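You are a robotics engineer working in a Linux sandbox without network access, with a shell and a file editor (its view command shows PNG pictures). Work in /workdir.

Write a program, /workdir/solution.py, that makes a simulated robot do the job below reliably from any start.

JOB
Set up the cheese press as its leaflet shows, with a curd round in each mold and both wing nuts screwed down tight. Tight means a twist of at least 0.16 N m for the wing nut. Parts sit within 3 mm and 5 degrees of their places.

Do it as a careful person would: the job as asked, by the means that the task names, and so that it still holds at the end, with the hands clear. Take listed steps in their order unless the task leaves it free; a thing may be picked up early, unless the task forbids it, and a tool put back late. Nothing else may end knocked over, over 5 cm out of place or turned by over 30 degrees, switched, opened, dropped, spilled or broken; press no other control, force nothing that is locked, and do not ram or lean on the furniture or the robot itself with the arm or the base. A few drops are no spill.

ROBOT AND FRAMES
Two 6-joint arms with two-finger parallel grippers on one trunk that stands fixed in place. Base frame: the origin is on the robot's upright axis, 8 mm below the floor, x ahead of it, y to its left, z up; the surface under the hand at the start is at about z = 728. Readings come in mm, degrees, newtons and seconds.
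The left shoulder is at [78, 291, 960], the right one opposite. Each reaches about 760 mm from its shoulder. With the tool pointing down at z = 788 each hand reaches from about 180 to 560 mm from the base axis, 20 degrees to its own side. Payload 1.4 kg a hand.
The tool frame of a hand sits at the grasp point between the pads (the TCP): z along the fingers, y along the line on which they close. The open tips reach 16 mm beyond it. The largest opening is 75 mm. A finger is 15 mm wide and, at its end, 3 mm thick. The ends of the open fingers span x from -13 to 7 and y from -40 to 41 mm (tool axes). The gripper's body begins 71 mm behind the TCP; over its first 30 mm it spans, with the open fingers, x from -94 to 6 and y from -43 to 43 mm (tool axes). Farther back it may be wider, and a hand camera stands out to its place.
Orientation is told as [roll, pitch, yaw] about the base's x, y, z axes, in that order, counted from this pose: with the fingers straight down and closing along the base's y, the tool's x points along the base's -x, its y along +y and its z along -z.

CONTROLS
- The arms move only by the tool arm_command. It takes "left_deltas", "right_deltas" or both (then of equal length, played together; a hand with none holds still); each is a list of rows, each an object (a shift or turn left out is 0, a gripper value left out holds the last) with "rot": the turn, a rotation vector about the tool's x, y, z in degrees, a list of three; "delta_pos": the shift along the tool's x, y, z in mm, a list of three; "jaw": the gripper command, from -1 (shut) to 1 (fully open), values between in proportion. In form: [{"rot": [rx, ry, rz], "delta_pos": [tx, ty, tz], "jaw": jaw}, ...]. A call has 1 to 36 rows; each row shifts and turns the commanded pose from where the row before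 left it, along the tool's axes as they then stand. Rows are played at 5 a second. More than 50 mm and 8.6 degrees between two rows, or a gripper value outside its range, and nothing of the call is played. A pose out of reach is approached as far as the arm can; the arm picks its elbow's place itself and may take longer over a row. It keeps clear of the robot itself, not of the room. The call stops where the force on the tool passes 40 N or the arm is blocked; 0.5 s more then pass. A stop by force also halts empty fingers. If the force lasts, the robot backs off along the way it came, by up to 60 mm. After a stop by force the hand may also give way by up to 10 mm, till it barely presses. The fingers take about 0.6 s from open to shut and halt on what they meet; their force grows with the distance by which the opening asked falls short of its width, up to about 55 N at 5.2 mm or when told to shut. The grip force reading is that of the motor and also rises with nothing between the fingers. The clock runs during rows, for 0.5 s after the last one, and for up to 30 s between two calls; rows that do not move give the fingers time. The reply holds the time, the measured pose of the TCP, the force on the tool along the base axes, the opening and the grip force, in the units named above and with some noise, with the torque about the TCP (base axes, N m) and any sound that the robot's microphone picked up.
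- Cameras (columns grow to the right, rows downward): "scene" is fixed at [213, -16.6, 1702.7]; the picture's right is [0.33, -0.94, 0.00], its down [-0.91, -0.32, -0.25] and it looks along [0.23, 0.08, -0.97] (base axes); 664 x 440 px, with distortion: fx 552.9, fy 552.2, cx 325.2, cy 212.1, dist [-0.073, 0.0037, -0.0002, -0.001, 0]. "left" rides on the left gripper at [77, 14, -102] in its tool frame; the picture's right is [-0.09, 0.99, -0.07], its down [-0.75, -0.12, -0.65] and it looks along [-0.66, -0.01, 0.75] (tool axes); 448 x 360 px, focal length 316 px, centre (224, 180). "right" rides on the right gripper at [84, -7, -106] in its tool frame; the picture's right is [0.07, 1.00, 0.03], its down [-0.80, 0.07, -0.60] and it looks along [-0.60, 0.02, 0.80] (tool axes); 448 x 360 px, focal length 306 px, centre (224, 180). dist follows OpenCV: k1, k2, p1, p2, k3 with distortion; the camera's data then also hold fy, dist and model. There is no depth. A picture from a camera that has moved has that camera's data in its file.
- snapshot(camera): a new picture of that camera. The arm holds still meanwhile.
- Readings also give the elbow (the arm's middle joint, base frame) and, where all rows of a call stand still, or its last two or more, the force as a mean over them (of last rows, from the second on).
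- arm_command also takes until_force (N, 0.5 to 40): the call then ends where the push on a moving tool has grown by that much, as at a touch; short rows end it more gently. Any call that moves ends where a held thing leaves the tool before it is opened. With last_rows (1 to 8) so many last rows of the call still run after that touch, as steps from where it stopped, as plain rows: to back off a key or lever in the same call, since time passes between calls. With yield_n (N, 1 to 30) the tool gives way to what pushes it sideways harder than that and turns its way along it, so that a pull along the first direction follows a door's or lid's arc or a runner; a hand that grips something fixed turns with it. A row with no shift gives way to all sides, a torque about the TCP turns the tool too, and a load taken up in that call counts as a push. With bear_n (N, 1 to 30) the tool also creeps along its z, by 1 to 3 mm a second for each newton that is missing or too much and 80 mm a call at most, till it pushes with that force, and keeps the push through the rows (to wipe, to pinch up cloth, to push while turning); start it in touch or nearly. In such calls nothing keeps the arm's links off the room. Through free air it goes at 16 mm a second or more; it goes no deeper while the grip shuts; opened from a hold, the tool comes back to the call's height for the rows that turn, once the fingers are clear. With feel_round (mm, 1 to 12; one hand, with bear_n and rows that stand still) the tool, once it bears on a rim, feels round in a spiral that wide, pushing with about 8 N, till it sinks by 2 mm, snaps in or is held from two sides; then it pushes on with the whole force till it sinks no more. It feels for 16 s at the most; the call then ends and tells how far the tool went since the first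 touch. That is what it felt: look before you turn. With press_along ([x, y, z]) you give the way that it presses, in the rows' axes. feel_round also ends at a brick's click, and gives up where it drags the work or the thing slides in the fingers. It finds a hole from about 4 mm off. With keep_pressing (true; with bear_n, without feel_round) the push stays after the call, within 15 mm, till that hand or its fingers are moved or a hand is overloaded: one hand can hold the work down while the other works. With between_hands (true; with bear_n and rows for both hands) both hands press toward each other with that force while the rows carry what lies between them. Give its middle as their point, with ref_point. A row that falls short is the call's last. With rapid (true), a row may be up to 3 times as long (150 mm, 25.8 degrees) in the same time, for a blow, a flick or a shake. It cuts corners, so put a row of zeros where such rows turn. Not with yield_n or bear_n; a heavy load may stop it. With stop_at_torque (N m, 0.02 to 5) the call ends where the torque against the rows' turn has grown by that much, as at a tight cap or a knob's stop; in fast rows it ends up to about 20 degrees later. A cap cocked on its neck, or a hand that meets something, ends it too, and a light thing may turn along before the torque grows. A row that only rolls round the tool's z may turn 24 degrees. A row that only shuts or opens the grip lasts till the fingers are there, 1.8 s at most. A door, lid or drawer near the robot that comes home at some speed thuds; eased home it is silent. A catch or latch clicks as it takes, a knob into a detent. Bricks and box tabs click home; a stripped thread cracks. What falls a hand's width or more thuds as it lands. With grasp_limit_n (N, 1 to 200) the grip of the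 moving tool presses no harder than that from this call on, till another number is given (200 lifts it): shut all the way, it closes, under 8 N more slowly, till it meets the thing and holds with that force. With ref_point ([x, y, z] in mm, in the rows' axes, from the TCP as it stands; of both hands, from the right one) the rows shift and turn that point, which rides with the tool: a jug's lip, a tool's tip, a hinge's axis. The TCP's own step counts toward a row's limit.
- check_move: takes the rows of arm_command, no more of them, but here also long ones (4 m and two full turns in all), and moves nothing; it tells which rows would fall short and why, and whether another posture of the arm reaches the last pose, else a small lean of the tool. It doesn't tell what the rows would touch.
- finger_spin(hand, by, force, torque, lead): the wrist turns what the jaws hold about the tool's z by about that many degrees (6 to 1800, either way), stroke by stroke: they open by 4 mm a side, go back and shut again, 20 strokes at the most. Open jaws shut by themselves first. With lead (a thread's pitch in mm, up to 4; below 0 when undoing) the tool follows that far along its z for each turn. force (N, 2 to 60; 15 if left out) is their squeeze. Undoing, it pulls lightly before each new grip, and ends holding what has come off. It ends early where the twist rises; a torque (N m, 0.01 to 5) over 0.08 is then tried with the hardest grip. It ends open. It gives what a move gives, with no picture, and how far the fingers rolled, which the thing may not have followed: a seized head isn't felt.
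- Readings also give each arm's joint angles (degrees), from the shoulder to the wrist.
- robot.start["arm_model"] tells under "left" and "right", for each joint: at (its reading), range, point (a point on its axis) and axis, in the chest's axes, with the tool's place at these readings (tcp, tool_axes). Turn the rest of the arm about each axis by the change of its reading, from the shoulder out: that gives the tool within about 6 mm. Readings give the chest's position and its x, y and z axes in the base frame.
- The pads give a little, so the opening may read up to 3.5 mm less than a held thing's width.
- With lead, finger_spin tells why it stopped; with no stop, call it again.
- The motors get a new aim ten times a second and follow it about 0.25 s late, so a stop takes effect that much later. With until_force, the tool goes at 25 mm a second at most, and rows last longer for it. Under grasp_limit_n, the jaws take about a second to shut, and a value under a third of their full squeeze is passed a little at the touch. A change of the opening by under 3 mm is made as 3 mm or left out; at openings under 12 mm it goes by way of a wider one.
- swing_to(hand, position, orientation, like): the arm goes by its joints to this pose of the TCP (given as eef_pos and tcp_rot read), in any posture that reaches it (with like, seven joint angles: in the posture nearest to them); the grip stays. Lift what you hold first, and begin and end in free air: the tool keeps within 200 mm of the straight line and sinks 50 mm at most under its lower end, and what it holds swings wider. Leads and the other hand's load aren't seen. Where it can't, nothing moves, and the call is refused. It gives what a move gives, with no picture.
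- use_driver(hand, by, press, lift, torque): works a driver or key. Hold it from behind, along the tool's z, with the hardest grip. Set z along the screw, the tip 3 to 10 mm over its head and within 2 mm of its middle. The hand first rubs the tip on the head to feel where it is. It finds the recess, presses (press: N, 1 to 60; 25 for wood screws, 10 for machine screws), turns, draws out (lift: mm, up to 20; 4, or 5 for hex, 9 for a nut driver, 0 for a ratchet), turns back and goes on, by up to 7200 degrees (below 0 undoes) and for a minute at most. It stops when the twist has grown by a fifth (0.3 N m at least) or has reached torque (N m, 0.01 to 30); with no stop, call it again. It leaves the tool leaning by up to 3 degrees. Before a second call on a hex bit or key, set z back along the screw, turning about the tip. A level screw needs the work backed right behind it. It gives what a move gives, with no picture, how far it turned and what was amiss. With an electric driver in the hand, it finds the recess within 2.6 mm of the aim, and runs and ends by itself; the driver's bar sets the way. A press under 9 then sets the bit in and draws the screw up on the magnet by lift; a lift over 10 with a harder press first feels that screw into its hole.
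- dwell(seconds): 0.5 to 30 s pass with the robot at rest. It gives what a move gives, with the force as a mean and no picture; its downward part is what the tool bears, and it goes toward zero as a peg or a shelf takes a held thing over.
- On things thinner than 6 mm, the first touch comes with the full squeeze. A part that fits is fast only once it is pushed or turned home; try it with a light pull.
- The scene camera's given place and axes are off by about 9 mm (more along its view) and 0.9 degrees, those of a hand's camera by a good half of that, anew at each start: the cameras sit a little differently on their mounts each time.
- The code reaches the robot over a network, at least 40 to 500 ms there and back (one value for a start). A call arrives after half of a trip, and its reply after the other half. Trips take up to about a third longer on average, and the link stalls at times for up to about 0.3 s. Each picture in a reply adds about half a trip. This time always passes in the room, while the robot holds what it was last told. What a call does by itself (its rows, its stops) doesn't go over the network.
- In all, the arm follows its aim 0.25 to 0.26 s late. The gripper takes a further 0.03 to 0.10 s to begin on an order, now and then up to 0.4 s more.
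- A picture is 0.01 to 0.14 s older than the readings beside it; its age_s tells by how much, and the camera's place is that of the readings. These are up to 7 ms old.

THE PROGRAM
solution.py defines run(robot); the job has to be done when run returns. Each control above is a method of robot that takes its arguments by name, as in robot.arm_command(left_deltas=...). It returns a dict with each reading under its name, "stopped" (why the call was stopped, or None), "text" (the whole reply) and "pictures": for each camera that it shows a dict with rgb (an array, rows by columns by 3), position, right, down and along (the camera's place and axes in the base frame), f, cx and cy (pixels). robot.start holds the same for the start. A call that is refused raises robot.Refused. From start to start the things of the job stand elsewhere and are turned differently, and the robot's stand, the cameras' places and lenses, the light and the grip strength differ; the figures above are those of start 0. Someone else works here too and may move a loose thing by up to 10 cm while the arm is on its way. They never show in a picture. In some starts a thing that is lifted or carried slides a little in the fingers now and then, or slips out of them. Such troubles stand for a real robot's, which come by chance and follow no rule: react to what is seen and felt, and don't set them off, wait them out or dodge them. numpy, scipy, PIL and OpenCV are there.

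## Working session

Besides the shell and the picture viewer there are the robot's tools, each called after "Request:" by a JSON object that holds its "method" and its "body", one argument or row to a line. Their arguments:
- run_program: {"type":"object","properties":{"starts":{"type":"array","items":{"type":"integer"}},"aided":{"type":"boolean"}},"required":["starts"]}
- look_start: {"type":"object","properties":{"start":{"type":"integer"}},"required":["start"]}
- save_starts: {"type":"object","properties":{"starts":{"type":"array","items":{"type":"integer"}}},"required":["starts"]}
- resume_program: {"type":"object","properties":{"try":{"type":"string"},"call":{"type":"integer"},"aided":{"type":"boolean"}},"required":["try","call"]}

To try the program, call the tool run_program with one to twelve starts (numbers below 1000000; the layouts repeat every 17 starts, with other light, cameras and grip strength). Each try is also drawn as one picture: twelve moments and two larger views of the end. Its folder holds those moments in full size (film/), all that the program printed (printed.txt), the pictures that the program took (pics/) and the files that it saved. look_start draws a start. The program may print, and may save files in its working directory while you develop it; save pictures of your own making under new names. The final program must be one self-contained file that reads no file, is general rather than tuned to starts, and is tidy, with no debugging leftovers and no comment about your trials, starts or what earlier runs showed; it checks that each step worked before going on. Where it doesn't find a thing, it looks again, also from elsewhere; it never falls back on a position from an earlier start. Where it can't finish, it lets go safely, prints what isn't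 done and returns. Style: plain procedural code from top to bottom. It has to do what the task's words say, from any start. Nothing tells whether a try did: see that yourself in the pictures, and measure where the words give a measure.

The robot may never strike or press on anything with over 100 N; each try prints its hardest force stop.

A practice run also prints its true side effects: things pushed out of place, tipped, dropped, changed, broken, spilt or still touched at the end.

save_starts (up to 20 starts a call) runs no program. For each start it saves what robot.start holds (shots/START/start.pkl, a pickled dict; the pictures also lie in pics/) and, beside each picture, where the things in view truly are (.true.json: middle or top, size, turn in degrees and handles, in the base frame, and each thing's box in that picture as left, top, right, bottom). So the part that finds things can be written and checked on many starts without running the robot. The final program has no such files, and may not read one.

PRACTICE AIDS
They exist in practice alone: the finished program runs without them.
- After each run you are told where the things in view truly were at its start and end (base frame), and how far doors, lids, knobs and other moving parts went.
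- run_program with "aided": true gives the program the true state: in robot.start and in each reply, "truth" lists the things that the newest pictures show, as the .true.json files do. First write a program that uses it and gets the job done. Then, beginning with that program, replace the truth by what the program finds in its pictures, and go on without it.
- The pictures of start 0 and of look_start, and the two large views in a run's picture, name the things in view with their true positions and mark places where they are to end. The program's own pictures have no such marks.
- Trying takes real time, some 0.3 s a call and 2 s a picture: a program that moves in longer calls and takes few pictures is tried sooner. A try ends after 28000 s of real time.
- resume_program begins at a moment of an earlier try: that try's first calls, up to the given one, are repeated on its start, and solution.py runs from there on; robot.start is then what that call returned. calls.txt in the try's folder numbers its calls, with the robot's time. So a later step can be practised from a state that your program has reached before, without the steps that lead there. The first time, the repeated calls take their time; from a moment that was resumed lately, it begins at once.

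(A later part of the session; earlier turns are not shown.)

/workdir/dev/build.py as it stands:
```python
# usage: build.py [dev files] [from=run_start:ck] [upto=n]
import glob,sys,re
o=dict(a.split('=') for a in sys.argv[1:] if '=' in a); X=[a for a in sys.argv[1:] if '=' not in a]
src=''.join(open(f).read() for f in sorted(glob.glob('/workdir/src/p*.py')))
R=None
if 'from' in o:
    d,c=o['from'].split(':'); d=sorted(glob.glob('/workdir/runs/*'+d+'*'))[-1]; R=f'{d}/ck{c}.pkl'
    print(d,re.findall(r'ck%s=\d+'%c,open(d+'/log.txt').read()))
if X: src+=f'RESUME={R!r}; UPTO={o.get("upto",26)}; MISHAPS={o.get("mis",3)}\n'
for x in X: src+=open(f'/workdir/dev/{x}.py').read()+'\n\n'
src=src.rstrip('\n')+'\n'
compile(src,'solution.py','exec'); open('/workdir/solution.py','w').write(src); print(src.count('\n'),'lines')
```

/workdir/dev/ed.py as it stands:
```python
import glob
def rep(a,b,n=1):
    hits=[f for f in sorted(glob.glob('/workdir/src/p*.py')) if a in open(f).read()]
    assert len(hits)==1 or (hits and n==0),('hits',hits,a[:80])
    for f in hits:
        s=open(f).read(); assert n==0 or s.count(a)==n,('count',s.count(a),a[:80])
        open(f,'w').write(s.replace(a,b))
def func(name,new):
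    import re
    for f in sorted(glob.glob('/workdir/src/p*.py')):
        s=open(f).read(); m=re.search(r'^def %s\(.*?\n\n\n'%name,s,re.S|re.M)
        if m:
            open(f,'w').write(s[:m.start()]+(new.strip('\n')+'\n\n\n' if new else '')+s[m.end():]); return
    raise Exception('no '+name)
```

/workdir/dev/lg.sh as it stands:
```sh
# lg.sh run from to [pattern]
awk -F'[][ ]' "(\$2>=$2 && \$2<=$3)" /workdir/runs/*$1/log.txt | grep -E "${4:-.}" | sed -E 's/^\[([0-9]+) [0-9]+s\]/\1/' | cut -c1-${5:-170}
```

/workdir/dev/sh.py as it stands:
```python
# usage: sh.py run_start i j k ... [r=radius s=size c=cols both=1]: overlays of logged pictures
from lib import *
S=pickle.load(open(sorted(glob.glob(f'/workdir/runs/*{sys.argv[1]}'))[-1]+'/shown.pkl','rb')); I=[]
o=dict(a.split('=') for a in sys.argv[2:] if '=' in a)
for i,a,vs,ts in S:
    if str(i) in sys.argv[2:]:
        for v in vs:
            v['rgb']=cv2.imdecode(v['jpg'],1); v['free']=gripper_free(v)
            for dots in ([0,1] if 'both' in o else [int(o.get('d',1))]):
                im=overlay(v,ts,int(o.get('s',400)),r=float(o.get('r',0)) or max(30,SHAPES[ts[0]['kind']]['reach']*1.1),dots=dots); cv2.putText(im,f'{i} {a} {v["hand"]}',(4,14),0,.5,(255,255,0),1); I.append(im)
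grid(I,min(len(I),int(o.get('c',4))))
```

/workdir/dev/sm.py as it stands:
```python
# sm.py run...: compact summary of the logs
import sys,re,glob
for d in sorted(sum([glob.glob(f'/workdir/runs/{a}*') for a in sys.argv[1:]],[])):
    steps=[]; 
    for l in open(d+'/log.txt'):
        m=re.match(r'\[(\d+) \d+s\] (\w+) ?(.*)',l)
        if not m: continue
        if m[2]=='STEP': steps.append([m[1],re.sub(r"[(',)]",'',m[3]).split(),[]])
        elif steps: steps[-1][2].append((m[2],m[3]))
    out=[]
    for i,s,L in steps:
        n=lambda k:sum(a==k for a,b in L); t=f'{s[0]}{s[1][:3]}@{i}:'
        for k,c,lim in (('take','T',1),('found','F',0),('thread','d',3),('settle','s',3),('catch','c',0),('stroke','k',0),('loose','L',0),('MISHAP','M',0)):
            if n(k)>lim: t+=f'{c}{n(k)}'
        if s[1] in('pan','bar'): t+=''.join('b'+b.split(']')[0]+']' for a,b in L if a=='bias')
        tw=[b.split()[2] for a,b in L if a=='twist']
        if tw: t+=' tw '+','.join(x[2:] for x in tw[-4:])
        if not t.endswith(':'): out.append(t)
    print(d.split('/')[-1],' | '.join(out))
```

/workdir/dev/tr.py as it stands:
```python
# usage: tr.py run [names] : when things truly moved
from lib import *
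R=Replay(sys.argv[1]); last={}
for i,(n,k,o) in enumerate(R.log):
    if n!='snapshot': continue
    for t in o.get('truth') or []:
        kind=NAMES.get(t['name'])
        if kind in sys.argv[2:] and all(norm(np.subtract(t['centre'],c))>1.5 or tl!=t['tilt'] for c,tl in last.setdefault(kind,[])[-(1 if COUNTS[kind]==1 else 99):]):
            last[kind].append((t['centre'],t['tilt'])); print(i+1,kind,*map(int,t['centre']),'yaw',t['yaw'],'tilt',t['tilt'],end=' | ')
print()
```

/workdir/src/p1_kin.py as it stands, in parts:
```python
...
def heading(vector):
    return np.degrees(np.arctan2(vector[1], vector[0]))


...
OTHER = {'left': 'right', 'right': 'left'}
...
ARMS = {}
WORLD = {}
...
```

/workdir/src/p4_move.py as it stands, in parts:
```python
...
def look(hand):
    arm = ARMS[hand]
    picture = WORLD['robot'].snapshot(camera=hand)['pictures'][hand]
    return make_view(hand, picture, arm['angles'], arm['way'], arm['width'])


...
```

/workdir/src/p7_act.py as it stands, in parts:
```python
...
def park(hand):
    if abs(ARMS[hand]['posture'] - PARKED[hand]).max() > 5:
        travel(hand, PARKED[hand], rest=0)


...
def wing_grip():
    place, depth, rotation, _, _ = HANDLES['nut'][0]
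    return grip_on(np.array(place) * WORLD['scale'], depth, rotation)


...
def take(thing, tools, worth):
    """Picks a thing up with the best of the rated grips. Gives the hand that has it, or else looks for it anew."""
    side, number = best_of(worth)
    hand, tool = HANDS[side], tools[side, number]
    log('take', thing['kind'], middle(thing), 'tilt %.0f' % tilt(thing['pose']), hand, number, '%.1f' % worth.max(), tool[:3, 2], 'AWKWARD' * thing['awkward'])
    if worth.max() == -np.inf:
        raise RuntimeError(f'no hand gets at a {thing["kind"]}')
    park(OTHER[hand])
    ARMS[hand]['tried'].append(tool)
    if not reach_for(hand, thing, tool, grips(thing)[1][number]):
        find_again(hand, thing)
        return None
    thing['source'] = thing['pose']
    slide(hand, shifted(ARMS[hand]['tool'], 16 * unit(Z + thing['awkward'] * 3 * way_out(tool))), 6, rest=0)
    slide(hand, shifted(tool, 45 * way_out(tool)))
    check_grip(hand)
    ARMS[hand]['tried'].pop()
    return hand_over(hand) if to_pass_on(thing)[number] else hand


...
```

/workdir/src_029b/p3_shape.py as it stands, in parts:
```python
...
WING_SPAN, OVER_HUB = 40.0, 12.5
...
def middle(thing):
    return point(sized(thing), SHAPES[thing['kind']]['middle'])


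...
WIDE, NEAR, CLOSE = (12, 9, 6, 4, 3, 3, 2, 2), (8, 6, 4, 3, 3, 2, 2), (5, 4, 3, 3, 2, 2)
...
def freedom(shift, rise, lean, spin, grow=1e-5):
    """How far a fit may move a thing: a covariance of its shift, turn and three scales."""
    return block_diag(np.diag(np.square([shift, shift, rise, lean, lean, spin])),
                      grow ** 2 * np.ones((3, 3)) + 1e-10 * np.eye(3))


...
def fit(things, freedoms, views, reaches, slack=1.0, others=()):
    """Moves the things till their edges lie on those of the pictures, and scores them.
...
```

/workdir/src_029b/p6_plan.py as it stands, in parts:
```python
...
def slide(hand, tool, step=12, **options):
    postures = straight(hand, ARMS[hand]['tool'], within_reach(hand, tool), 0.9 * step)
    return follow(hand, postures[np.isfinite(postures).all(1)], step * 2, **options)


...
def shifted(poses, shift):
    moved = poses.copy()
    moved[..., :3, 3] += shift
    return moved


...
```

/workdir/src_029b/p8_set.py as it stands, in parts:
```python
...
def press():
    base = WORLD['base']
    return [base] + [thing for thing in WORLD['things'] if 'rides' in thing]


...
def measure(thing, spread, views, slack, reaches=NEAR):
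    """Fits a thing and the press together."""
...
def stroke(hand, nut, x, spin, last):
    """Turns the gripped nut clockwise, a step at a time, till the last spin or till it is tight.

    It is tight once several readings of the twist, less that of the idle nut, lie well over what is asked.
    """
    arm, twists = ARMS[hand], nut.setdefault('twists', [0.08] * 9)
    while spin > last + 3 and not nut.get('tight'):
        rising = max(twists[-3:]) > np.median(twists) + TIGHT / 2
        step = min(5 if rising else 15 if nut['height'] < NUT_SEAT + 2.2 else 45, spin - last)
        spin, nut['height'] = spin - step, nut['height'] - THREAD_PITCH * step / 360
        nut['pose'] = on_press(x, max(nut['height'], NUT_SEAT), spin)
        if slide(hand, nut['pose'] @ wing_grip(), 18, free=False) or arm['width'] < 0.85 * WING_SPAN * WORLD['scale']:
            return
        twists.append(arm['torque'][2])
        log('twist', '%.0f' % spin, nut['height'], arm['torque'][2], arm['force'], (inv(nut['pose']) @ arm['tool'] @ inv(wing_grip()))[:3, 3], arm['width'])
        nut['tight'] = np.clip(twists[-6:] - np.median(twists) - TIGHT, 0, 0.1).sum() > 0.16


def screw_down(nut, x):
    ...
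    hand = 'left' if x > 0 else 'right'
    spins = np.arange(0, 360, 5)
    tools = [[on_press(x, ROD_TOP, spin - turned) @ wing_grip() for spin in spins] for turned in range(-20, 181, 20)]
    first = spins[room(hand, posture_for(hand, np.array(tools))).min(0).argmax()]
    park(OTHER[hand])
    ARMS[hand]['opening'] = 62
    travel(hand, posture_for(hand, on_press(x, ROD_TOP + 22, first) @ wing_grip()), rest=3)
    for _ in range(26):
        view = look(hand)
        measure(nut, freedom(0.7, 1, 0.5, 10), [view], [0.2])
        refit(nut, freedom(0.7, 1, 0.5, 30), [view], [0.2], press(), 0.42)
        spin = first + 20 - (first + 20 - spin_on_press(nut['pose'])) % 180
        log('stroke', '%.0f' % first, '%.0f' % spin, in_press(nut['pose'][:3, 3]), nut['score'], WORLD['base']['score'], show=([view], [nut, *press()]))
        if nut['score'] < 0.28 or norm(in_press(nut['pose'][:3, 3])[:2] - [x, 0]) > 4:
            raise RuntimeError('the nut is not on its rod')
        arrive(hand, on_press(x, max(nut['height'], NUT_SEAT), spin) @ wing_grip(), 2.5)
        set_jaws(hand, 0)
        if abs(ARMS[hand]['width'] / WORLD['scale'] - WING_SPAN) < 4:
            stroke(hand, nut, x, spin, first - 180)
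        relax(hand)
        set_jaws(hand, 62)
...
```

```bash
cd /workdir/dev; cat > e.py <<'E'
from ed import *
rep('''        view = look(hand)
        measure(nut, freedom(0.7, 1, 0.5, 10), [view], [0.2])''','''        view = look(hand)
        fit(press(), [freedom(3, 1.5, 0.3, 4)] * len(press()), [view], WIDE, 0.2)
        measure(nut, freedom(0.7, 1, 0.5, 10), [view], [0.2])''')
rep('''        if slide(hand, nut['pose'] @ wing_grip(), 18, free=False) or arm['width'] < 0.85 * WING_SPAN * WORLD['scale']:
            return
''','''        tool, lead = nut['pose'] @ wing_grip(), nut['leads'][round((spin - last) / 45)]
        if slide(hand, shifted(tool, lead), 18, free=False) or arm['width'] < 0.85 * WING_SPAN * WORLD['scale']:
            return
        lead[:2] = np.clip(lead + (tool - arm['tool'])[:3, 3] * step / 100, -4, 4)[:2]
''')
rep('''arm, twists = ARMS[hand], nut.setdefault('twists', [0.08] * 9)''','''arm, twists = ARMS[hand], nut['twists']''')
rep('''    park(OTHER[hand])
    ARMS[hand]['opening'] = 62
''','''    nut.update(twists=nut.get('twists', [0.08] * 9), leads=np.zeros((5, 3)))
    park(OTHER[hand])
    ARMS[hand]['opening'] = 62
''')
rep('''    It is tight once several readings of the twist, less that of the idle nut, lie well over what is asked.
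''','''    It is tight once several readings of the twist, less that of the idle nut, lie well over what is asked.
    What the hand misses the rod by in each part of the turn corrects the next strokes, so as not to rock the press.
''')
rep("nut['score'], WORLD['base']['score'], show","nut['score'], WORLD['base']['score'], middle(WORLD['base']), heading(WORLD['base']['pose'][:3, 0]), show")
E
python e.py; python build.py logf ck x5 rec mis=5 upto=30; cat rp.py; python rp.py 032_start136 15 2>&1 | grep -E "stroke|MISH|Error" | cut -c1-150;  python rp.py 032_start138 14 2>&1 | grep -E "stroke|MISH|Error" | cut -c1-150
```

```text
2342 lines
# rp.py run ck [stop]: replay one step with the current code
from lib import *
import lib,warnings,traceback; warnings.simplefilter('ignore')
R=replay(sys.argv[1],sys.argv[2],int(sys.argv[3]) if len(sys.argv)>3 else None)
try: next_step()
except End: print('end')
except RuntimeError as e: print(e,[f.name for f in traceback.extract_tb(e.__traceback__)][2:])
[726 1199s] stroke 215 61 [82.6 0.2 168.7] 0.60 0.33 [318.9 1.7 828.1] 89.43
[735 1222s] stroke 215 215 [82.8 0.3 168.8] 0.63 0.41 [318.5 1.9 828.1] 89.45
[746 1246s] stroke 215 214 [82.5 0.1 168.4] 0.63 0.38 [319.7 2.5 827.7] 90.21
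[757 1270s] stroke 215 214 [82.6 0.2 167.8] 0.60 0.42 [320.4 3.1 827.4] 90.61
[768 1294s] stroke 215 213 [82.4 0.5 166.4] 0.66 0.40 [322.8 5.3 828.0] 92.28
[779 1318s] stroke 215 212 [82.2 0.4 166.0] 0.63 0.42 [326.5 7.4 828.2] 94.88
[790 1342s] stroke 215 210 [82.2 0.2 165.4] 0.65 0.34 [332.9 12.4 828.0] 99.49
[801 1366s] stroke 215 209 [82.0 0.6 166.5] 0.65 0.21 [336.9 16.7 827.1] 102.26
[812 1390s] stroke 215 208 [82.0 0.0 165.7] 0.62 0.19 [337.4 20.8 827.8] 103.39
[823 1414s] stroke 215 208 [82.4 -0.3 164.4] 0.63 0.19 [338.1 24.3 827.7] 104.42
[838 1443s] stroke 215 206 [82.1 -0.2 163.5] 0.59 0.17 [340.9 27.8 827.6] 106.74
[732 1167s] stroke 235 76 [84.7 0.8 169.5] 0.57 0.35 [370.9 -1.0 812.2] 89.65
[742 1193s] stroke 235 236 [84.7 1.3 169.4] 0.57 0.35 [371.2 -1.4 812.0] 89.41
[753 1217s] stroke 235 236 [83.9 0.2 169.5] 0.60 0.35 [370.9 -1.1 812.4] 89.71
[764 1242s] stroke 235 236 [84.0 0.2 168.7] 0.59 0.36 [371.0 -0.7 812.7] 89.65
[775 1266s] stroke 235 236 [84.0 -0.1 167.9] 0.60 0.33 [371.1 -0.4 812.3] 89.74
[786 1291s] stroke 235 235 [84.5 0.7 167.0] 0.61 0.36 [370.4 -1.0 812.5] 89.30
[797 1315s] stroke 235 235 [84.6 0.8 166.6] 0.60 0.32 [370.6 -0.8 812.5] 89.24
[808 1340s] stroke 235 235 [84.6 0.9 165.9] 0.61 0.31 [370.9 -0.4 812.3] 89.20
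[819 1365s] stroke 235 236 [84.6 0.8 165.2] 0.62 0.37 [371.0 -0.5 812.3] 89.22
[830 1390s] stroke 235 236 [84.8 0.8 164.5] 0.63 0.40 [370.9 -0.3 812.4] 89.24
[843 1417s] stroke 235 237 [84.6 0.9 164.1] 0.61 0.27 [371.4 0.2 812.0] 89.18
[862 1450s] stroke 235 237 [84.6 0.8 163.3] 0.63 0.29 [371.8 0.2 812.3] 89.18
[882 1485s] stroke 235 238 [84.7 0.9 162.8] 0.59 0.31 [372.0 0.4 811.9] 89.07
```

```bash
cd /workdir/dev; python sh.py 032_start136 726 790 1005 s=1.4 c=3 2>&1 | tail -3
```

```text
    im=overlay(v,ts,int(o.get('s',400)),r=float(o.get('r',0)) or max(30,SHAPES[ts[0]['kind']]['reach']*1.1),dots=dots); cv2.putText(im,f'{i} {a} {v["hand"]}',(4,14),0,.5,(255,255,0),1); I.append(im)
                    ~~~^^^^^^^^^^^^^^^^
ValueError: invalid literal for int() with base 10: '1.4'
```

View /workdir/dev/v.png

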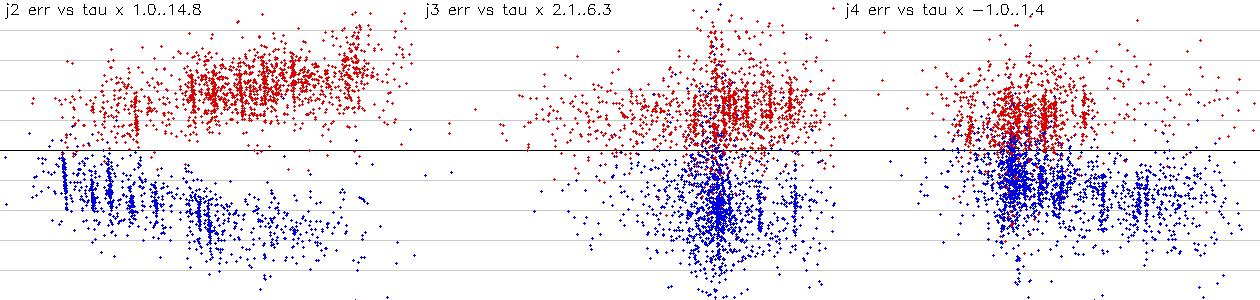

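```bash
cd /workdir/dev; python sh.py 032_start136 726 790 1005 s=420 r=110 c=3 2>&1 | tail -3
```

```text
(no output)
```

View /workdir/dev/v.png

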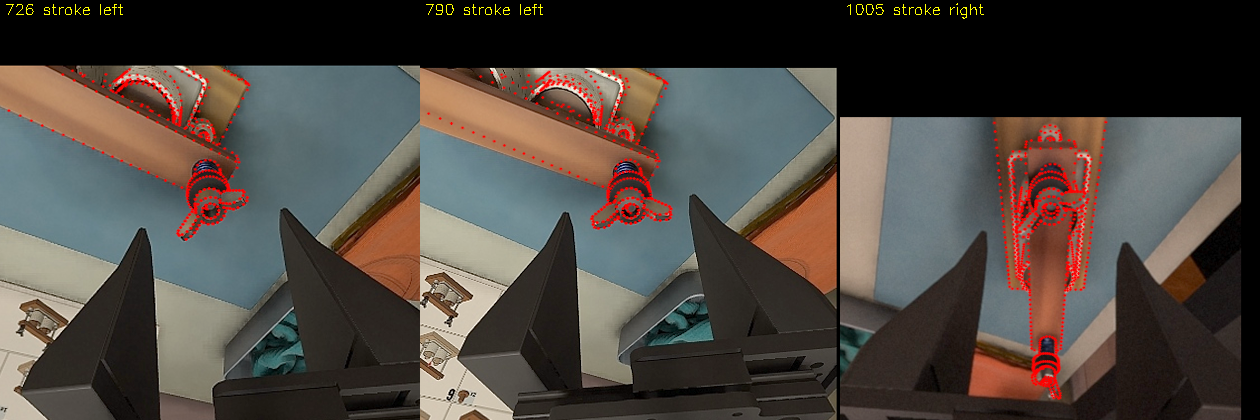

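Request:
{"method": "run_program", "body": {
  "starts": [146,147,150,152],
  "aided": true
}}

```text
start 146: the program ran to its end; ended at 1052 s after 504 calls; force stops 0; side effects: none; picture: runs/033_start146/film.png
truly, at the start (base frame, mm): press base middle [653.0, -53.0, 820.0], turned -125.0 degrees; drip pan middle [470.0, -94.0, 743.0], turned 81.0 degrees; pressure bar middle [376.0, -90.0, 741.0], turned 91.0 degrees; curd round middle [578.0, -363.0, 751.0], turned 49.0 degrees; cheese mold middle [658.0, 112.0, 762.0], turned 34.0 degrees; wooden follower middle [573.0, 136.0, 753.0], turned 157.0 degrees; blue spring middle [539.0, -182.0, 745.0], turned 125.0 degrees; thick washer middle [451.0, 76.0, 737.0], turned 102.0 degrees; curd round middle [322.0, -162.0, 738.0], turned 102.0 degrees; cheese mold middle [663.0, -267.0, 762.0], turned 156.0 degrees; wooden follower middle [520.0, 171.0, 753.0], turned -145.0 degrees; blue spring middle [369.0, -225.0, 745.0], turned 140.0 degrees; thick washer middle [374.0, -269.0, 737.0], turned 95.0 degrees; wing nut middle [455.0, 146.0, 741.0], turned -134.0 degrees; wing nut middle [363.0, -342.0, 741.0], turned 160.0 degrees; folded red t-shirt middle [452.0, 323.0, 751.0], turned -90.0 degrees
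truly, at the end (base frame, mm): press base middle [404.0, -18.0, 826.0], turned -96.0 degrees; drip pan middle [490.0, -110.0, 743.0], turned 88.0 degrees; pressure bar middle [469.0, -235.0, 741.0], turned -44.0 degrees; curd round middle [579.0, -363.0, 751.0], turned 49.0 degrees; cheese mold middle [658.0, 112.0, 762.0], turned 34.0 degrees; wooden follower middle [574.0, 136.0, 753.0], turned 157.0 degrees; blue spring middle [540.0, -182.0, 745.0], turned 125.0 degrees; thick washer middle [437.0, -293.0, 737.0], turned -67.0 degrees; curd round middle [322.0, -162.0, 738.0], turned 102.0 degrees; cheese mold middle [663.0, -267.0, 762.0], turned 156.0 degrees; wooden follower middle [520.0, 171.0, 753.0], turned -145.0 degrees; blue spring middle [369.0, -225.0, 745.0], turned 140.0 degrees; thick washer middle [374.0, -269.0, 737.0], turned 95.0 degrees; wing nut middle [458.0, 152.0, 740.0], turned -145.0 degrees; wing nut middle [366.0, -343.0, 740.0], turned 160.0 degrees; door lever middle [4.0, 529.0, 1020.0], turned to -0.0 degrees (shut 0.0, open 40.0)
truly, parts that move: door lever turns from 0 (shut) to 40 (open) degrees: -0 at the start, -0 to -0 on the way, -0 at the end
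Mishap: a base is not where it was.
at step 1 ('pan', 0)
Mishap: the base does not stand on its spot.
at step 2 ('pan', 0)
Mishap: a base is not where it was.
at step 3 ('pan', 0)
Mishap: a base is not where it was.
at step 4 ('pan', 0)
Mishap: no pan is to be seen.
at step 6 ('pan', 0)
undone 14 [('pan', 0)]
real 1517 s, robot 1118 s

start 147: the program ran to its end; ended at 3074 s after 1746 calls; force stops 0; side effects: none; picture: runs/033_start147/film.png
truly, at the start (base frame, mm): press base middle [654.0, -19.0, 818.0], turned -153.0 degrees; drip pan middle [489.0, 8.0, 741.0], turned 74.0 degrees; pressure bar middle [391.0, 12.0, 739.0], turned 75.0 degrees; curd round middle [551.0, 168.0, 749.0], turned 111.0 degrees; cheese mold middle [698.0, 205.0, 760.0], turned -16.0 degrees; wooden follower middle [450.0, 196.0, 751.0], turned 78.0 degrees; blue spring middle [335.0, -87.0, 732.0], turned 135.0 degrees; thick washer middle [374.0, 149.0, 735.0], turned -8.0 degrees; curd round middle [458.0, -170.0, 749.0], turned -131.0 degrees; cheese mold middle [604.0, -276.0, 760.0], turned 107.0 degrees; wooden follower middle [514.0, -197.0, 751.0], turned 33.0 degrees; blue spring middle [408.0, -171.0, 743.0], turned 75.0 degrees; thick washer middle [369.0, -192.0, 735.0], turned 162.0 degrees; wing nut middle [372.0, -244.0, 740.0], turned -148.0 degrees; napkin middle [398.0, -381.0, 739.0], its own corners [[483.0, -315.0, 723.0], [324.0, -314.0, 723.0], [353.0, -423.0, 734.0], [475.0, -414.0, 729.0]], 22% lying open; folded red t-shirt middle [484.0, 400.0, 750.0], turned -93.0 degrees
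truly, at the end (base frame, mm): press base middle [428.0, -24.0, 819.0], turned -90.0 degrees; drip pan middle [428.0, -24.0, 769.0], turned -90.0 degrees; pressure bar middle [428.0, -25.0, 854.0], turned 90.0 degrees; cheese mold middle [427.0, 10.0, 792.0], turned 24.0 degrees; thick washer middle [428.0, 64.0, 894.0], turned 17.0 degrees; cheese mold middle [427.0, -59.0, 792.0], turned -147.0 degrees; wooden follower middle [426.0, -59.0, 824.0], turned 46.0 degrees; blue spring middle [429.0, -111.0, 876.0], turned -141.0 degrees; thick washer middle [428.0, -111.0, 894.0], turned -92.0 degrees; wing nut middle [428.0, -111.0, 909.0], turned 131.0 degrees; wing nut middle [427.0, 64.0, 909.0], turned 73.0 degrees; door lever middle [51.0, 633.0, 1019.0], turned to -0.0 degrees (shut 0.0, open 40.0); napkin middle [398.0, -381.0, 739.0], its own corners [[483.0, -315.0, 723.0], [324.0, -314.0, 723.0], [353.0, -423.0, 734.0], [475.0, -414.0, 729.0]], 22% lying open; pepper shaker middle [336.0, -530.0, 746.0], turned 123.0 degrees; bread basket middle [398.0, -381.0, 737.0], turned -95.0 degrees; salt shaker middle [395.0, -520.0, 746.0], turned 176.0 degrees
truly, parts that move: door lever turns from 0 (shut) to 40 (open) degrees: -0 at the start, -0 to -0 on the way, -0 at the end
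Mishap: the pan does not go into its place.
at step 2 ('pan', 0)
Mishap: the pan does not go into its place.
at step 3 ('pan', 0)
Mishap: the curd slipped out of the fingers.
at step 6 ('curd', -33.8)
undone 0 []
real 5404 s, robot 4997 s

start 150: the program ran to its end; ended at 2675 s after 1710 calls; force stops 0; side effects: none; picture: runs/033_start150/film.png
truly, at the start (base frame, mm): press base middle [663.0, 49.0, 822.0], turned -21.0 degrees; drip pan middle [488.0, 44.0, 747.0], turned 87.0 degrees; pressure bar middle [410.0, 62.0, 745.0], turned 90.0 degrees; curd round middle [478.0, -108.0, 755.0], turned -79.0 degrees; cheese mold middle [684.0, 267.0, 766.0], turned 93.0 degrees; wooden follower middle [532.0, 270.0, 757.0], turned -32.0 degrees; blue spring middle [359.0, 287.0, 738.0], turned 138.0 degrees; thick washer middle [355.0, 217.0, 730.0], turned 121.0 degrees; curd round middle [670.0, -250.0, 751.0], turned 176.0 degrees; cheese mold middle [612.0, -138.0, 766.0], turned -83.0 degrees; wooden follower middle [544.0, -215.0, 757.0], turned 108.0 degrees; blue spring middle [403.0, -113.0, 749.0], turned 127.0 degrees; thick washer middle [393.0, -162.0, 741.0], turned 109.0 degrees; wing nut middle [449.0, 304.0, 745.0], turned -97.0 degrees; wing nut middle [410.0, -193.0, 747.0], turned -11.0 degrees; pepper shaker middle [313.0, -451.0, 756.0], turned 167.0 degrees
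truly, at the end (base frame, mm): press base middle [407.0, 38.0, 824.0], turned -115.0 degrees; drip pan middle [408.0, 39.0, 775.0], turned 65.0 degrees; pressure bar middle [408.0, 39.0, 859.0], turned 65.0 degrees; cheese mold middle [424.0, 69.0, 797.0], turned 128.0 degrees; wooden follower middle [424.0, 70.0, 829.0], turned -81.0 degrees; blue spring middle [444.0, 117.0, 880.0], turned -6.0 degrees; thick washer middle [444.0, 116.0, 897.0], turned 64.0 degrees; cheese mold middle [395.0, 8.0, 797.0], turned -47.0 degrees; wooden follower middle [396.0, 8.0, 829.0], turned 112.0 degrees; blue spring middle [372.0, -38.0, 880.0], turned 92.0 degrees; thick washer middle [372.0, -39.0, 897.0], turned -138.0 degrees; wing nut middle [371.0, -39.0, 912.0], turned 27.0 degrees; wing nut middle [444.0, 116.0, 912.0], turned 173.0 degrees; pepper shaker middle [313.0, -451.0, 756.0], turned 167.0 degrees; napkin middle [412.0, -329.0, 744.0], its own corners [[499.0, -262.0, 745.0], [339.0, -258.0, 730.0], [369.0, -401.0, 733.0], [493.0, -390.0, 758.0]], 22% lying open; bread basket middle [414.0, -329.0, 742.0], turned -94.0 degrees
truly, parts that move: door lever turns from 0 (shut) to 40 (open) degrees: -0 at the start, -0 to -0 on the way, -0 at the end
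Mishap: the bar does not go into its place.
at step 9 ('bar', 0)
Mishap: the press is not where it was.
at step 10 ('bar', 0)
Mishap: the washer does not go into its place.
at step 15 ('washer', -84.4)
undone 0 []
real 4793 s, robot 4482 s

start 152: the program ran to its end; ended at 2845 s after 1490 calls; force stops 0; side effects: none; picture: runs/033_start152/film.png
truly, at the start (base frame, mm): press base middle [536.0, 103.0, 824.0], turned -82.0 degrees; drip pan middle [403.0, 121.0, 750.0], turned 86.0 degrees; pressure bar middle [328.0, 103.0, 748.0], turned 85.0 degrees; curd round middle [345.0, 287.0, 757.0], turned -16.0 degrees; cheese mold middle [556.0, 294.0, 768.0], turned -39.0 degrees; wooden follower middle [454.0, 260.0, 759.0], turned -76.0 degrees; blue spring middle [602.0, 201.0, 752.0], turned -82.0 degrees; thick washer middle [464.0, 371.0, 743.0], turned 133.0 degrees; curd round middle [506.0, -170.0, 753.0], turned -73.0 degrees; cheese mold middle [628.0, -94.0, 768.0], turned -36.0 degrees; wooden follower middle [644.0, 137.0, 754.0], turned 119.0 degrees; blue spring middle [347.0, -18.0, 752.0], turned 36.0 degrees; thick washer middle [328.0, -98.0, 743.0], turned 108.0 degrees; wing nut middle [266.0, 233.0, 735.0], turned -50.0 degrees; wing nut middle [359.0, -101.0, 747.0], turned 78.0 degrees; napkin middle [371.0, -267.0, 750.0], its own corners [[413.0, -201.0, 732.0], [290.0, -191.0, 732.0], [293.0, -347.0, 732.0], [447.0, -332.0, 732.0]], 26% lying open
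truly, at the end (base frame, mm): press base middle [359.0, 27.0, 824.0], turned -86.0 degrees; drip pan middle [358.0, 27.0, 776.0], turned 94.0 degrees; pressure bar middle [358.0, 28.0, 858.0], turned 94.0 degrees; cheese mold middle [355.0, 61.0, 798.0], turned 14.0 degrees; wooden follower middle [354.0, 61.0, 829.0], turned -118.0 degrees; blue spring middle [364.0, -55.0, 879.0], turned -122.0 degrees; thick washer middle [352.0, 110.0, 895.0], turned 43.0 degrees; cheese mold middle [359.0, -5.0, 798.0], turned -104.0 degrees; wooden follower middle [360.0, -6.0, 829.0], turned 97.0 degrees; blue spring middle [352.0, 111.0, 879.0], turned 57.0 degrees; thick washer middle [364.0, -56.0, 895.0], turned 148.0 degrees; wing nut middle [365.0, -56.0, 910.0], turned -101.0 degrees; wing nut middle [353.0, 111.0, 910.0], turned 19.0 degrees; pepper shaker middle [316.0, -417.0, 756.0], turned -158.0 degrees; salt shaker middle [373.0, -396.0, 756.0], turned -179.0 degrees; napkin middle [371.0, -267.0, 750.0], its own corners [[413.0, -201.0, 732.0], [290.0, -191.0, 732.0], [293.0, -347.0, 732.0], [447.0, -332.0, 732.0]], 26% lying open
Mishap: a nut is not where it was.
at step 16 ('nut', -84.4)
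Mishap: the press is not where it was.
at step 18 ('nut', -84.4)
Mishap: no hand gets at a nut.
at step 19 ('nut', -84.4)
undone 0 []
real 5492 s, robot 5205 s
```

```bash
cd /workdir/dev; python sm.py 033 | cut -c1-700; bash lg.sh 033_start146 0 260 'STEP|take|spot|found|MISH|moved|down|grip base|closed base|goal' 190; python tr.py 033_start146 base pan bar
```

```text
033_start146 1bas@54:T3F2M1 | 2bas@206:F1M1 | 3bas@297:F1M1 | 4bas@370:F1M1 | 5bas@461:F1 | 6pan@496:M1
033_start147 1bas@54:T4F1 | 2pan@139:d32L1M1b[-0.34 -0.25 0.49] | 3pan@395:d32L1M1b[-0.2 -2.1 0.1] | 4pan@655:d4b[-0.3 -2.5 -0.2] | 6cur@728:L1M1 | 7cur@810:s4 | 9mol@878:T2F1 | 11fol@959:s5 | 12bar@1005:b[0.19 0.04 -0.18] | 15was@1114:d11 | 17nut@1219:T2c1 | 18nut@1270:k14 tw 24,31,33,35 | 19nut@1456:T2s8c2 | 20nut@1559:k14 tw 26,32,30,50
033_start150 1bas@54:T3 | 2pan@124:d4b[-0.08 -0.10 0.20] | 3cur@169:s5 | 4cur@210:s9 | 6mol@300:s4 | 9bar@410:d32L1M1b[-0.18 0.10 0.21] | 10bar@668:d13L1M1b[2.1 -1.6 -0.2] | 11bar@832:d4b[0.0 -1.2 -0.6] | 12spr@873:d9 | 14was@978:T2F1 | 15was@1025:d16L1M1 | 16was@1202:d5 | 17nut@1244:T2c2 | 18nut@1311:k12 tw 24,29,34,40 | 19nut@1487:T2c1 | 20nut@1553:k11 tw 09,25,32,34
033_start152 1bas@54:T6 | 2pan@195:d7b[-0.02 -0.75 -0.64] | 3cur@256:s6 | 5mol@327:s4 | 9bar@472:d5b[-0.28 0.15 0.77] | 10spr@520:d9 | 14nut@687:c2 | 15nut@728:k15 tw 18,27,31,37 | 16nut@944:F1L1M1 | 17nut@1057:c2L1 | 18nut@1097:L1M1 | 19nut@1194:M1 | 20nut@1258:k15 tw 26,29,32,35
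54 STEP 1 base
54 spot [399.0 -3.0 726.1] ['bar', 'washer']
54 take bar [370.9 -86.5 735.8] tilt 1 right 31 -4.0 [0.02 0.00 -1.00] 
66 spots bar right -2 [468.0 -228.0] tipped 0
73 down [1.1 1.1 7.9] [0.3 -0.4 8.2]
74 down [1.2 1.2 7.8] [-0.8 -0.9 10.8]
75 down [1.2 1.3 7.5] [-1.9 -1.4 12.6]
76 down [1.2 1.5 7.4] [-2.0 -1.3 13.5]
82 moved bar [0.7 -1.2 0.0] [-0.10 -0.10 -0.48] [0.37 0.00] [75 0]
90 found (array([ 464.37, -228.3 ,  734.74]), '1 0.41') (array([ 478.97, -231.59,  739.9 ]), '90 0.37')
90 take washer [445.7 80.2 729.1] tilt 3 right 11 -7.6 [0.04 -0.01 -1.00] 
100 spots washer right -2 [432.0 -288.0] tipped 0
106 down [1.5 0.1 -0.1] [0.3 0.0 2.5]
112 moved washer [1.4 0.5 -0.1] [0.02 -0.04 0.01] [0.85 0.00] [91 0]
112 take base [646.6 -47.7 813.4] tilt 0 left 155 -5.5 [0.72 -0.49 -0.50] 
121 closed base 6.70 6.66
124 grip base [-0.0 2.5 2.8] [-1.2 -0.7 0.7] [0.78] [40]
124 goal left -1.8 [399.0 -3.0 726.1]
128 grip base [0.4 1.1 1.8] [-0.40 -0.73 0.53] [0.82 0.56] [41 161]
133 down [10.9 -11.3 14.5] [-1.6 0.3 0.7]
134 down [13.2 -10.0 11.2] [-1.5 0.5 1.5]
135 down [17.6 -10.4 11.4] [-2.8 1.2 4.4]
136 down [22.8 -10.8 11.7] [-1.9 1.5 6.2]
142 moved base [-0.9 1.1 0.2] [-0.2 0.2 -2.4] [0.27 0.28] [33 172]
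150 found (array([400.4 , -10.7 , 816.84]), '2 0.31') (array([ 446.39, -113.08,  813.06]), '3 0.12')
150 MISHAP a base is not where it was
206 STEP 2 base
206 spot [399.0 -3.0 726.1] []
206 take base [402.4 -10.9 818.7] tilt 0 right 263 -3.8 [0.00 -0.00 -1.00] 
212 closed base 7.00 6.66
215 grip base [24.7 -5.3 8.0] [1.9 3.0 -11.4] [0.48] [125]
215 goal right -1.9 [399.0 -3.0 726.1]
219 grip base [0.2 0.8 -3.0] [-0.49 0.48 -0.06] [0.55 0.49] [125 181]
224 down [-13.0 9.5 14.6] [1.2 2.2 9.3]
225 down [-20.1 15.1 14.1] [0.7 2.3 9.5]
226 down [-23.2 18.6 13.5] [0.2 3.2 11.5]
227 down [-23.3 18.9 13.1] [-0.5 1.9 12.8]
233 moved base [-3.0 0.8 -0.3] [-0.2 -1.0 -1.0] [0.17 0.25] [193 220]
241 found (array([430.97,  -2.35, 816.32]), '1 0.37') (array([397.86,  96.24, 811.41]), '3 0.14')
241 MISHAP the base does not stand on its spot
4 base 653 -53 820 yaw -125.0 tilt 0 | 4 pan 470 -94 743 yaw 81.0 tilt 0 | 4 bar 376 -90 741 yaw 91.0 tilt 0 | 66 bar 377 -87 785 yaw 91.0 tilt 1 | 68 bar 471 -236 771 yaw -46.0 tilt 1 | 81 bar 470 -234 748 yaw -46.0 tilt 32 | 124 base 629 -38 840 yaw -124.0 tilt 2 | 127 base 404 -6 851 yaw -90.0 tilt 1 | 141 base 396 -13 827 yaw -102.0 tilt 11 | 141 pan 471 -96 743 yaw 82.0 tilt 0 | 141 bar 469 -235 741 yaw -44.0 tilt 0 | 215 base 389 -16 871 yaw -89.0 tilt 3 | 218 base 399 -10 858 yaw -89.0 tilt 2 | 232 base 420 -1 828 yaw -110.0 tilt 13 | 232 pan 475 -99 743 yaw 82.0 tilt 0 | 313 base 419 -4 828 yaw -107.0 tilt 13 | 313 pan 480 -99 743 yaw 85.0 tilt 0 | 315 base 406 27 820 yaw -135.0 tilt 0 | 379 base 401 32 856 yaw -135.0 tilt 2 | 382 base 405 -5 846 yaw -90.0 tilt 1 | 396 base 401 -17 827 yaw -97.0 tilt 10 | 396 pan 484 -108 743 yaw 86.0 tilt 0 | 470 base 384 -11 871 yaw -110.0 tilt 3 | 473 base 401 -6 852 yaw -91.0 tilt 0 | 487 base 404 -18 826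 yaw -96.0 tilt 10 | 487 pan 490 -110 743 yaw 88.0 tilt 0 | 
```

View /workdir/runs/033_start146/film.png

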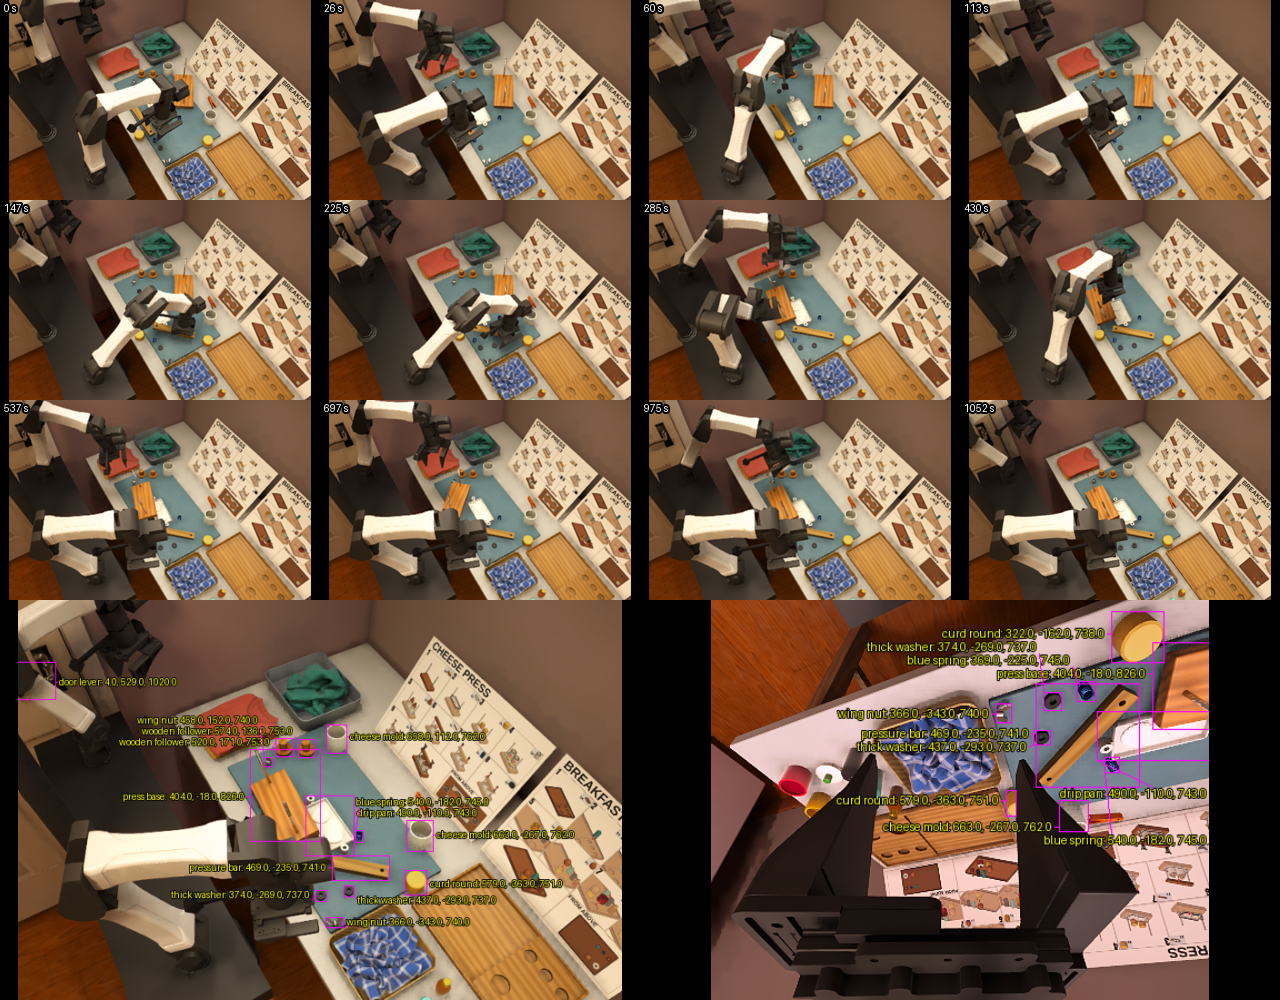

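```bash
cd /workdir/dev; bash lg.sh 033_start146 0 54 . 150 | head -30; sed -n '/^def bare_ground/,$p' ../src/p5_find.py; cat x5.py | head -50
```

```text
54 stock 1.009 bas56 bar74 cur68 cur63 mol58 mol58 fol60 fol57 spr61 spr58 was69 was69 nut46 nut42
54 ck0=54
54 STEP 1 base
54 spot [399.0 -3.0 726.1] ['bar', 'washer']
54 take bar [370.9 -86.5 735.8] tilt 1 right 31 -4.0 [0.02 0.00 -1.00] 
def bare_ground(views):
    """The cells of the plan in which some pictures show the plain board or table."""
    points = at_height(PLAN, ground(PLAN))
    tones = tones_at(views, points)
    beside = off_board(PLAN)
    table = np.nanmedian(tones[:, (beside > 8) & (beside < 30)], (0, 1))
    plain = norm((tones - (beside > 0)[..., None] * table) * [0.22, 1, 1], axis=-1) < 0.14
    for k, view in enumerate(views):
        busy = cv2.dilate(norm(view['edges'], axis=2), np.ones((5, 5)))
        plain[k] &= sample(busy, project(view, points)[0]) < 1.5
    return share(plain, tones)


def detect(kind, views, area, others, strict=1.0):
    """The things of a kind that the views show in an area of the plan, the likeliest first.

    strict tells how much a place has to have the kind's colour to be tried.
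    """
    height = {'nut': 7, 'follower': 12}.get(kind, min(SHAPES[kind]['middle'][2], 22))
    points = at_height(PLAN, ground(PLAN) + height)
    tones = tones_at(views, points)
    breadth = {'base': 22, 'pan': 16, 'bar': 7, 'curd': 7, 'mold': 8, 'follower': 6}.get(kind, 2)
    likely = area & (ndimage.gaussian_filter(share(likeness(kind, tones), tones), breadth / CELL)
                     > strict * (0.35 if breadth == 2 else 0.55))
    for other in others:
        likely[likely] = distance(other, points[likely]) > 3
    cells, rough = PLAN[likely], []
    tiles = np.unique(cells // 60, axis=0, return_inverse=True)[1].ravel()
    for tile in np.unique(tiles):
        near = best_views(views, points[likely][tiles == tile].mean(0), 6)
        rough += guesses(kind, cells[tiles == tile], near) if near else []
    rough = sorted(rough, key=lambda thing: -thing['score'])[:20]
    for thing in rough:
        near = best_views(views, middle(thing), 10)
        thing['rough'] = thing['score']
        fit([thing], [freedom(6, 3, 8, 10, WORLD['doubt'])], near, CLOSE, others=others)
        thing['colour'] = coloured_right(thing, near)
        thing['worth'] = (thing['score'] + thing['rough']) / 2 * min(1, 0.4 + thing['colour'])
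        thing['views'] = near[:6]
    found = []
    for thing in sorted(rough, key=lambda thing: -thing['worth']):
        if not overlap(thing, [*others, *found]):
            found.append(thing)
    return found


_NAMES={'press base':'base','drip pan':'pan','pressure bar':'bar','curd round':'curd','cheese mold':'mold','wooden follower':'follower','blue spring':'spring','thick washer':'washer','wing nut':'nut'}
def run(robot):
    if RESUME: restore(robot,RESUME)
    else:
        begin(robot); first_look(); WORLD['step']=0
        log('stock %.3f'%WORLD['scale'],' '.join(t['kind'][:3]+str(int(100*t['worth'])) for t in WORLD['things'])); checkpoint(0)
    mishaps=0
    while undone() and mishaps<MISHAPS and WORLD['step']<UPTO:
        log('STEP',WORLD['step']+1,undone()[0] if WORLD['base'] else 'base')
        if not succeeds(next_step):
            mishaps+=1; print('at step',WORLD['step']+1,undone()[0])
            if mishaps<MISHAPS: succeeds(recover)
        WORLD['step']+=1; checkpoint(WORLD['step'])
    if WORLD['step']<UPTO: clear_hands()
    print('undone',len(undone()),undone()[:1])
```

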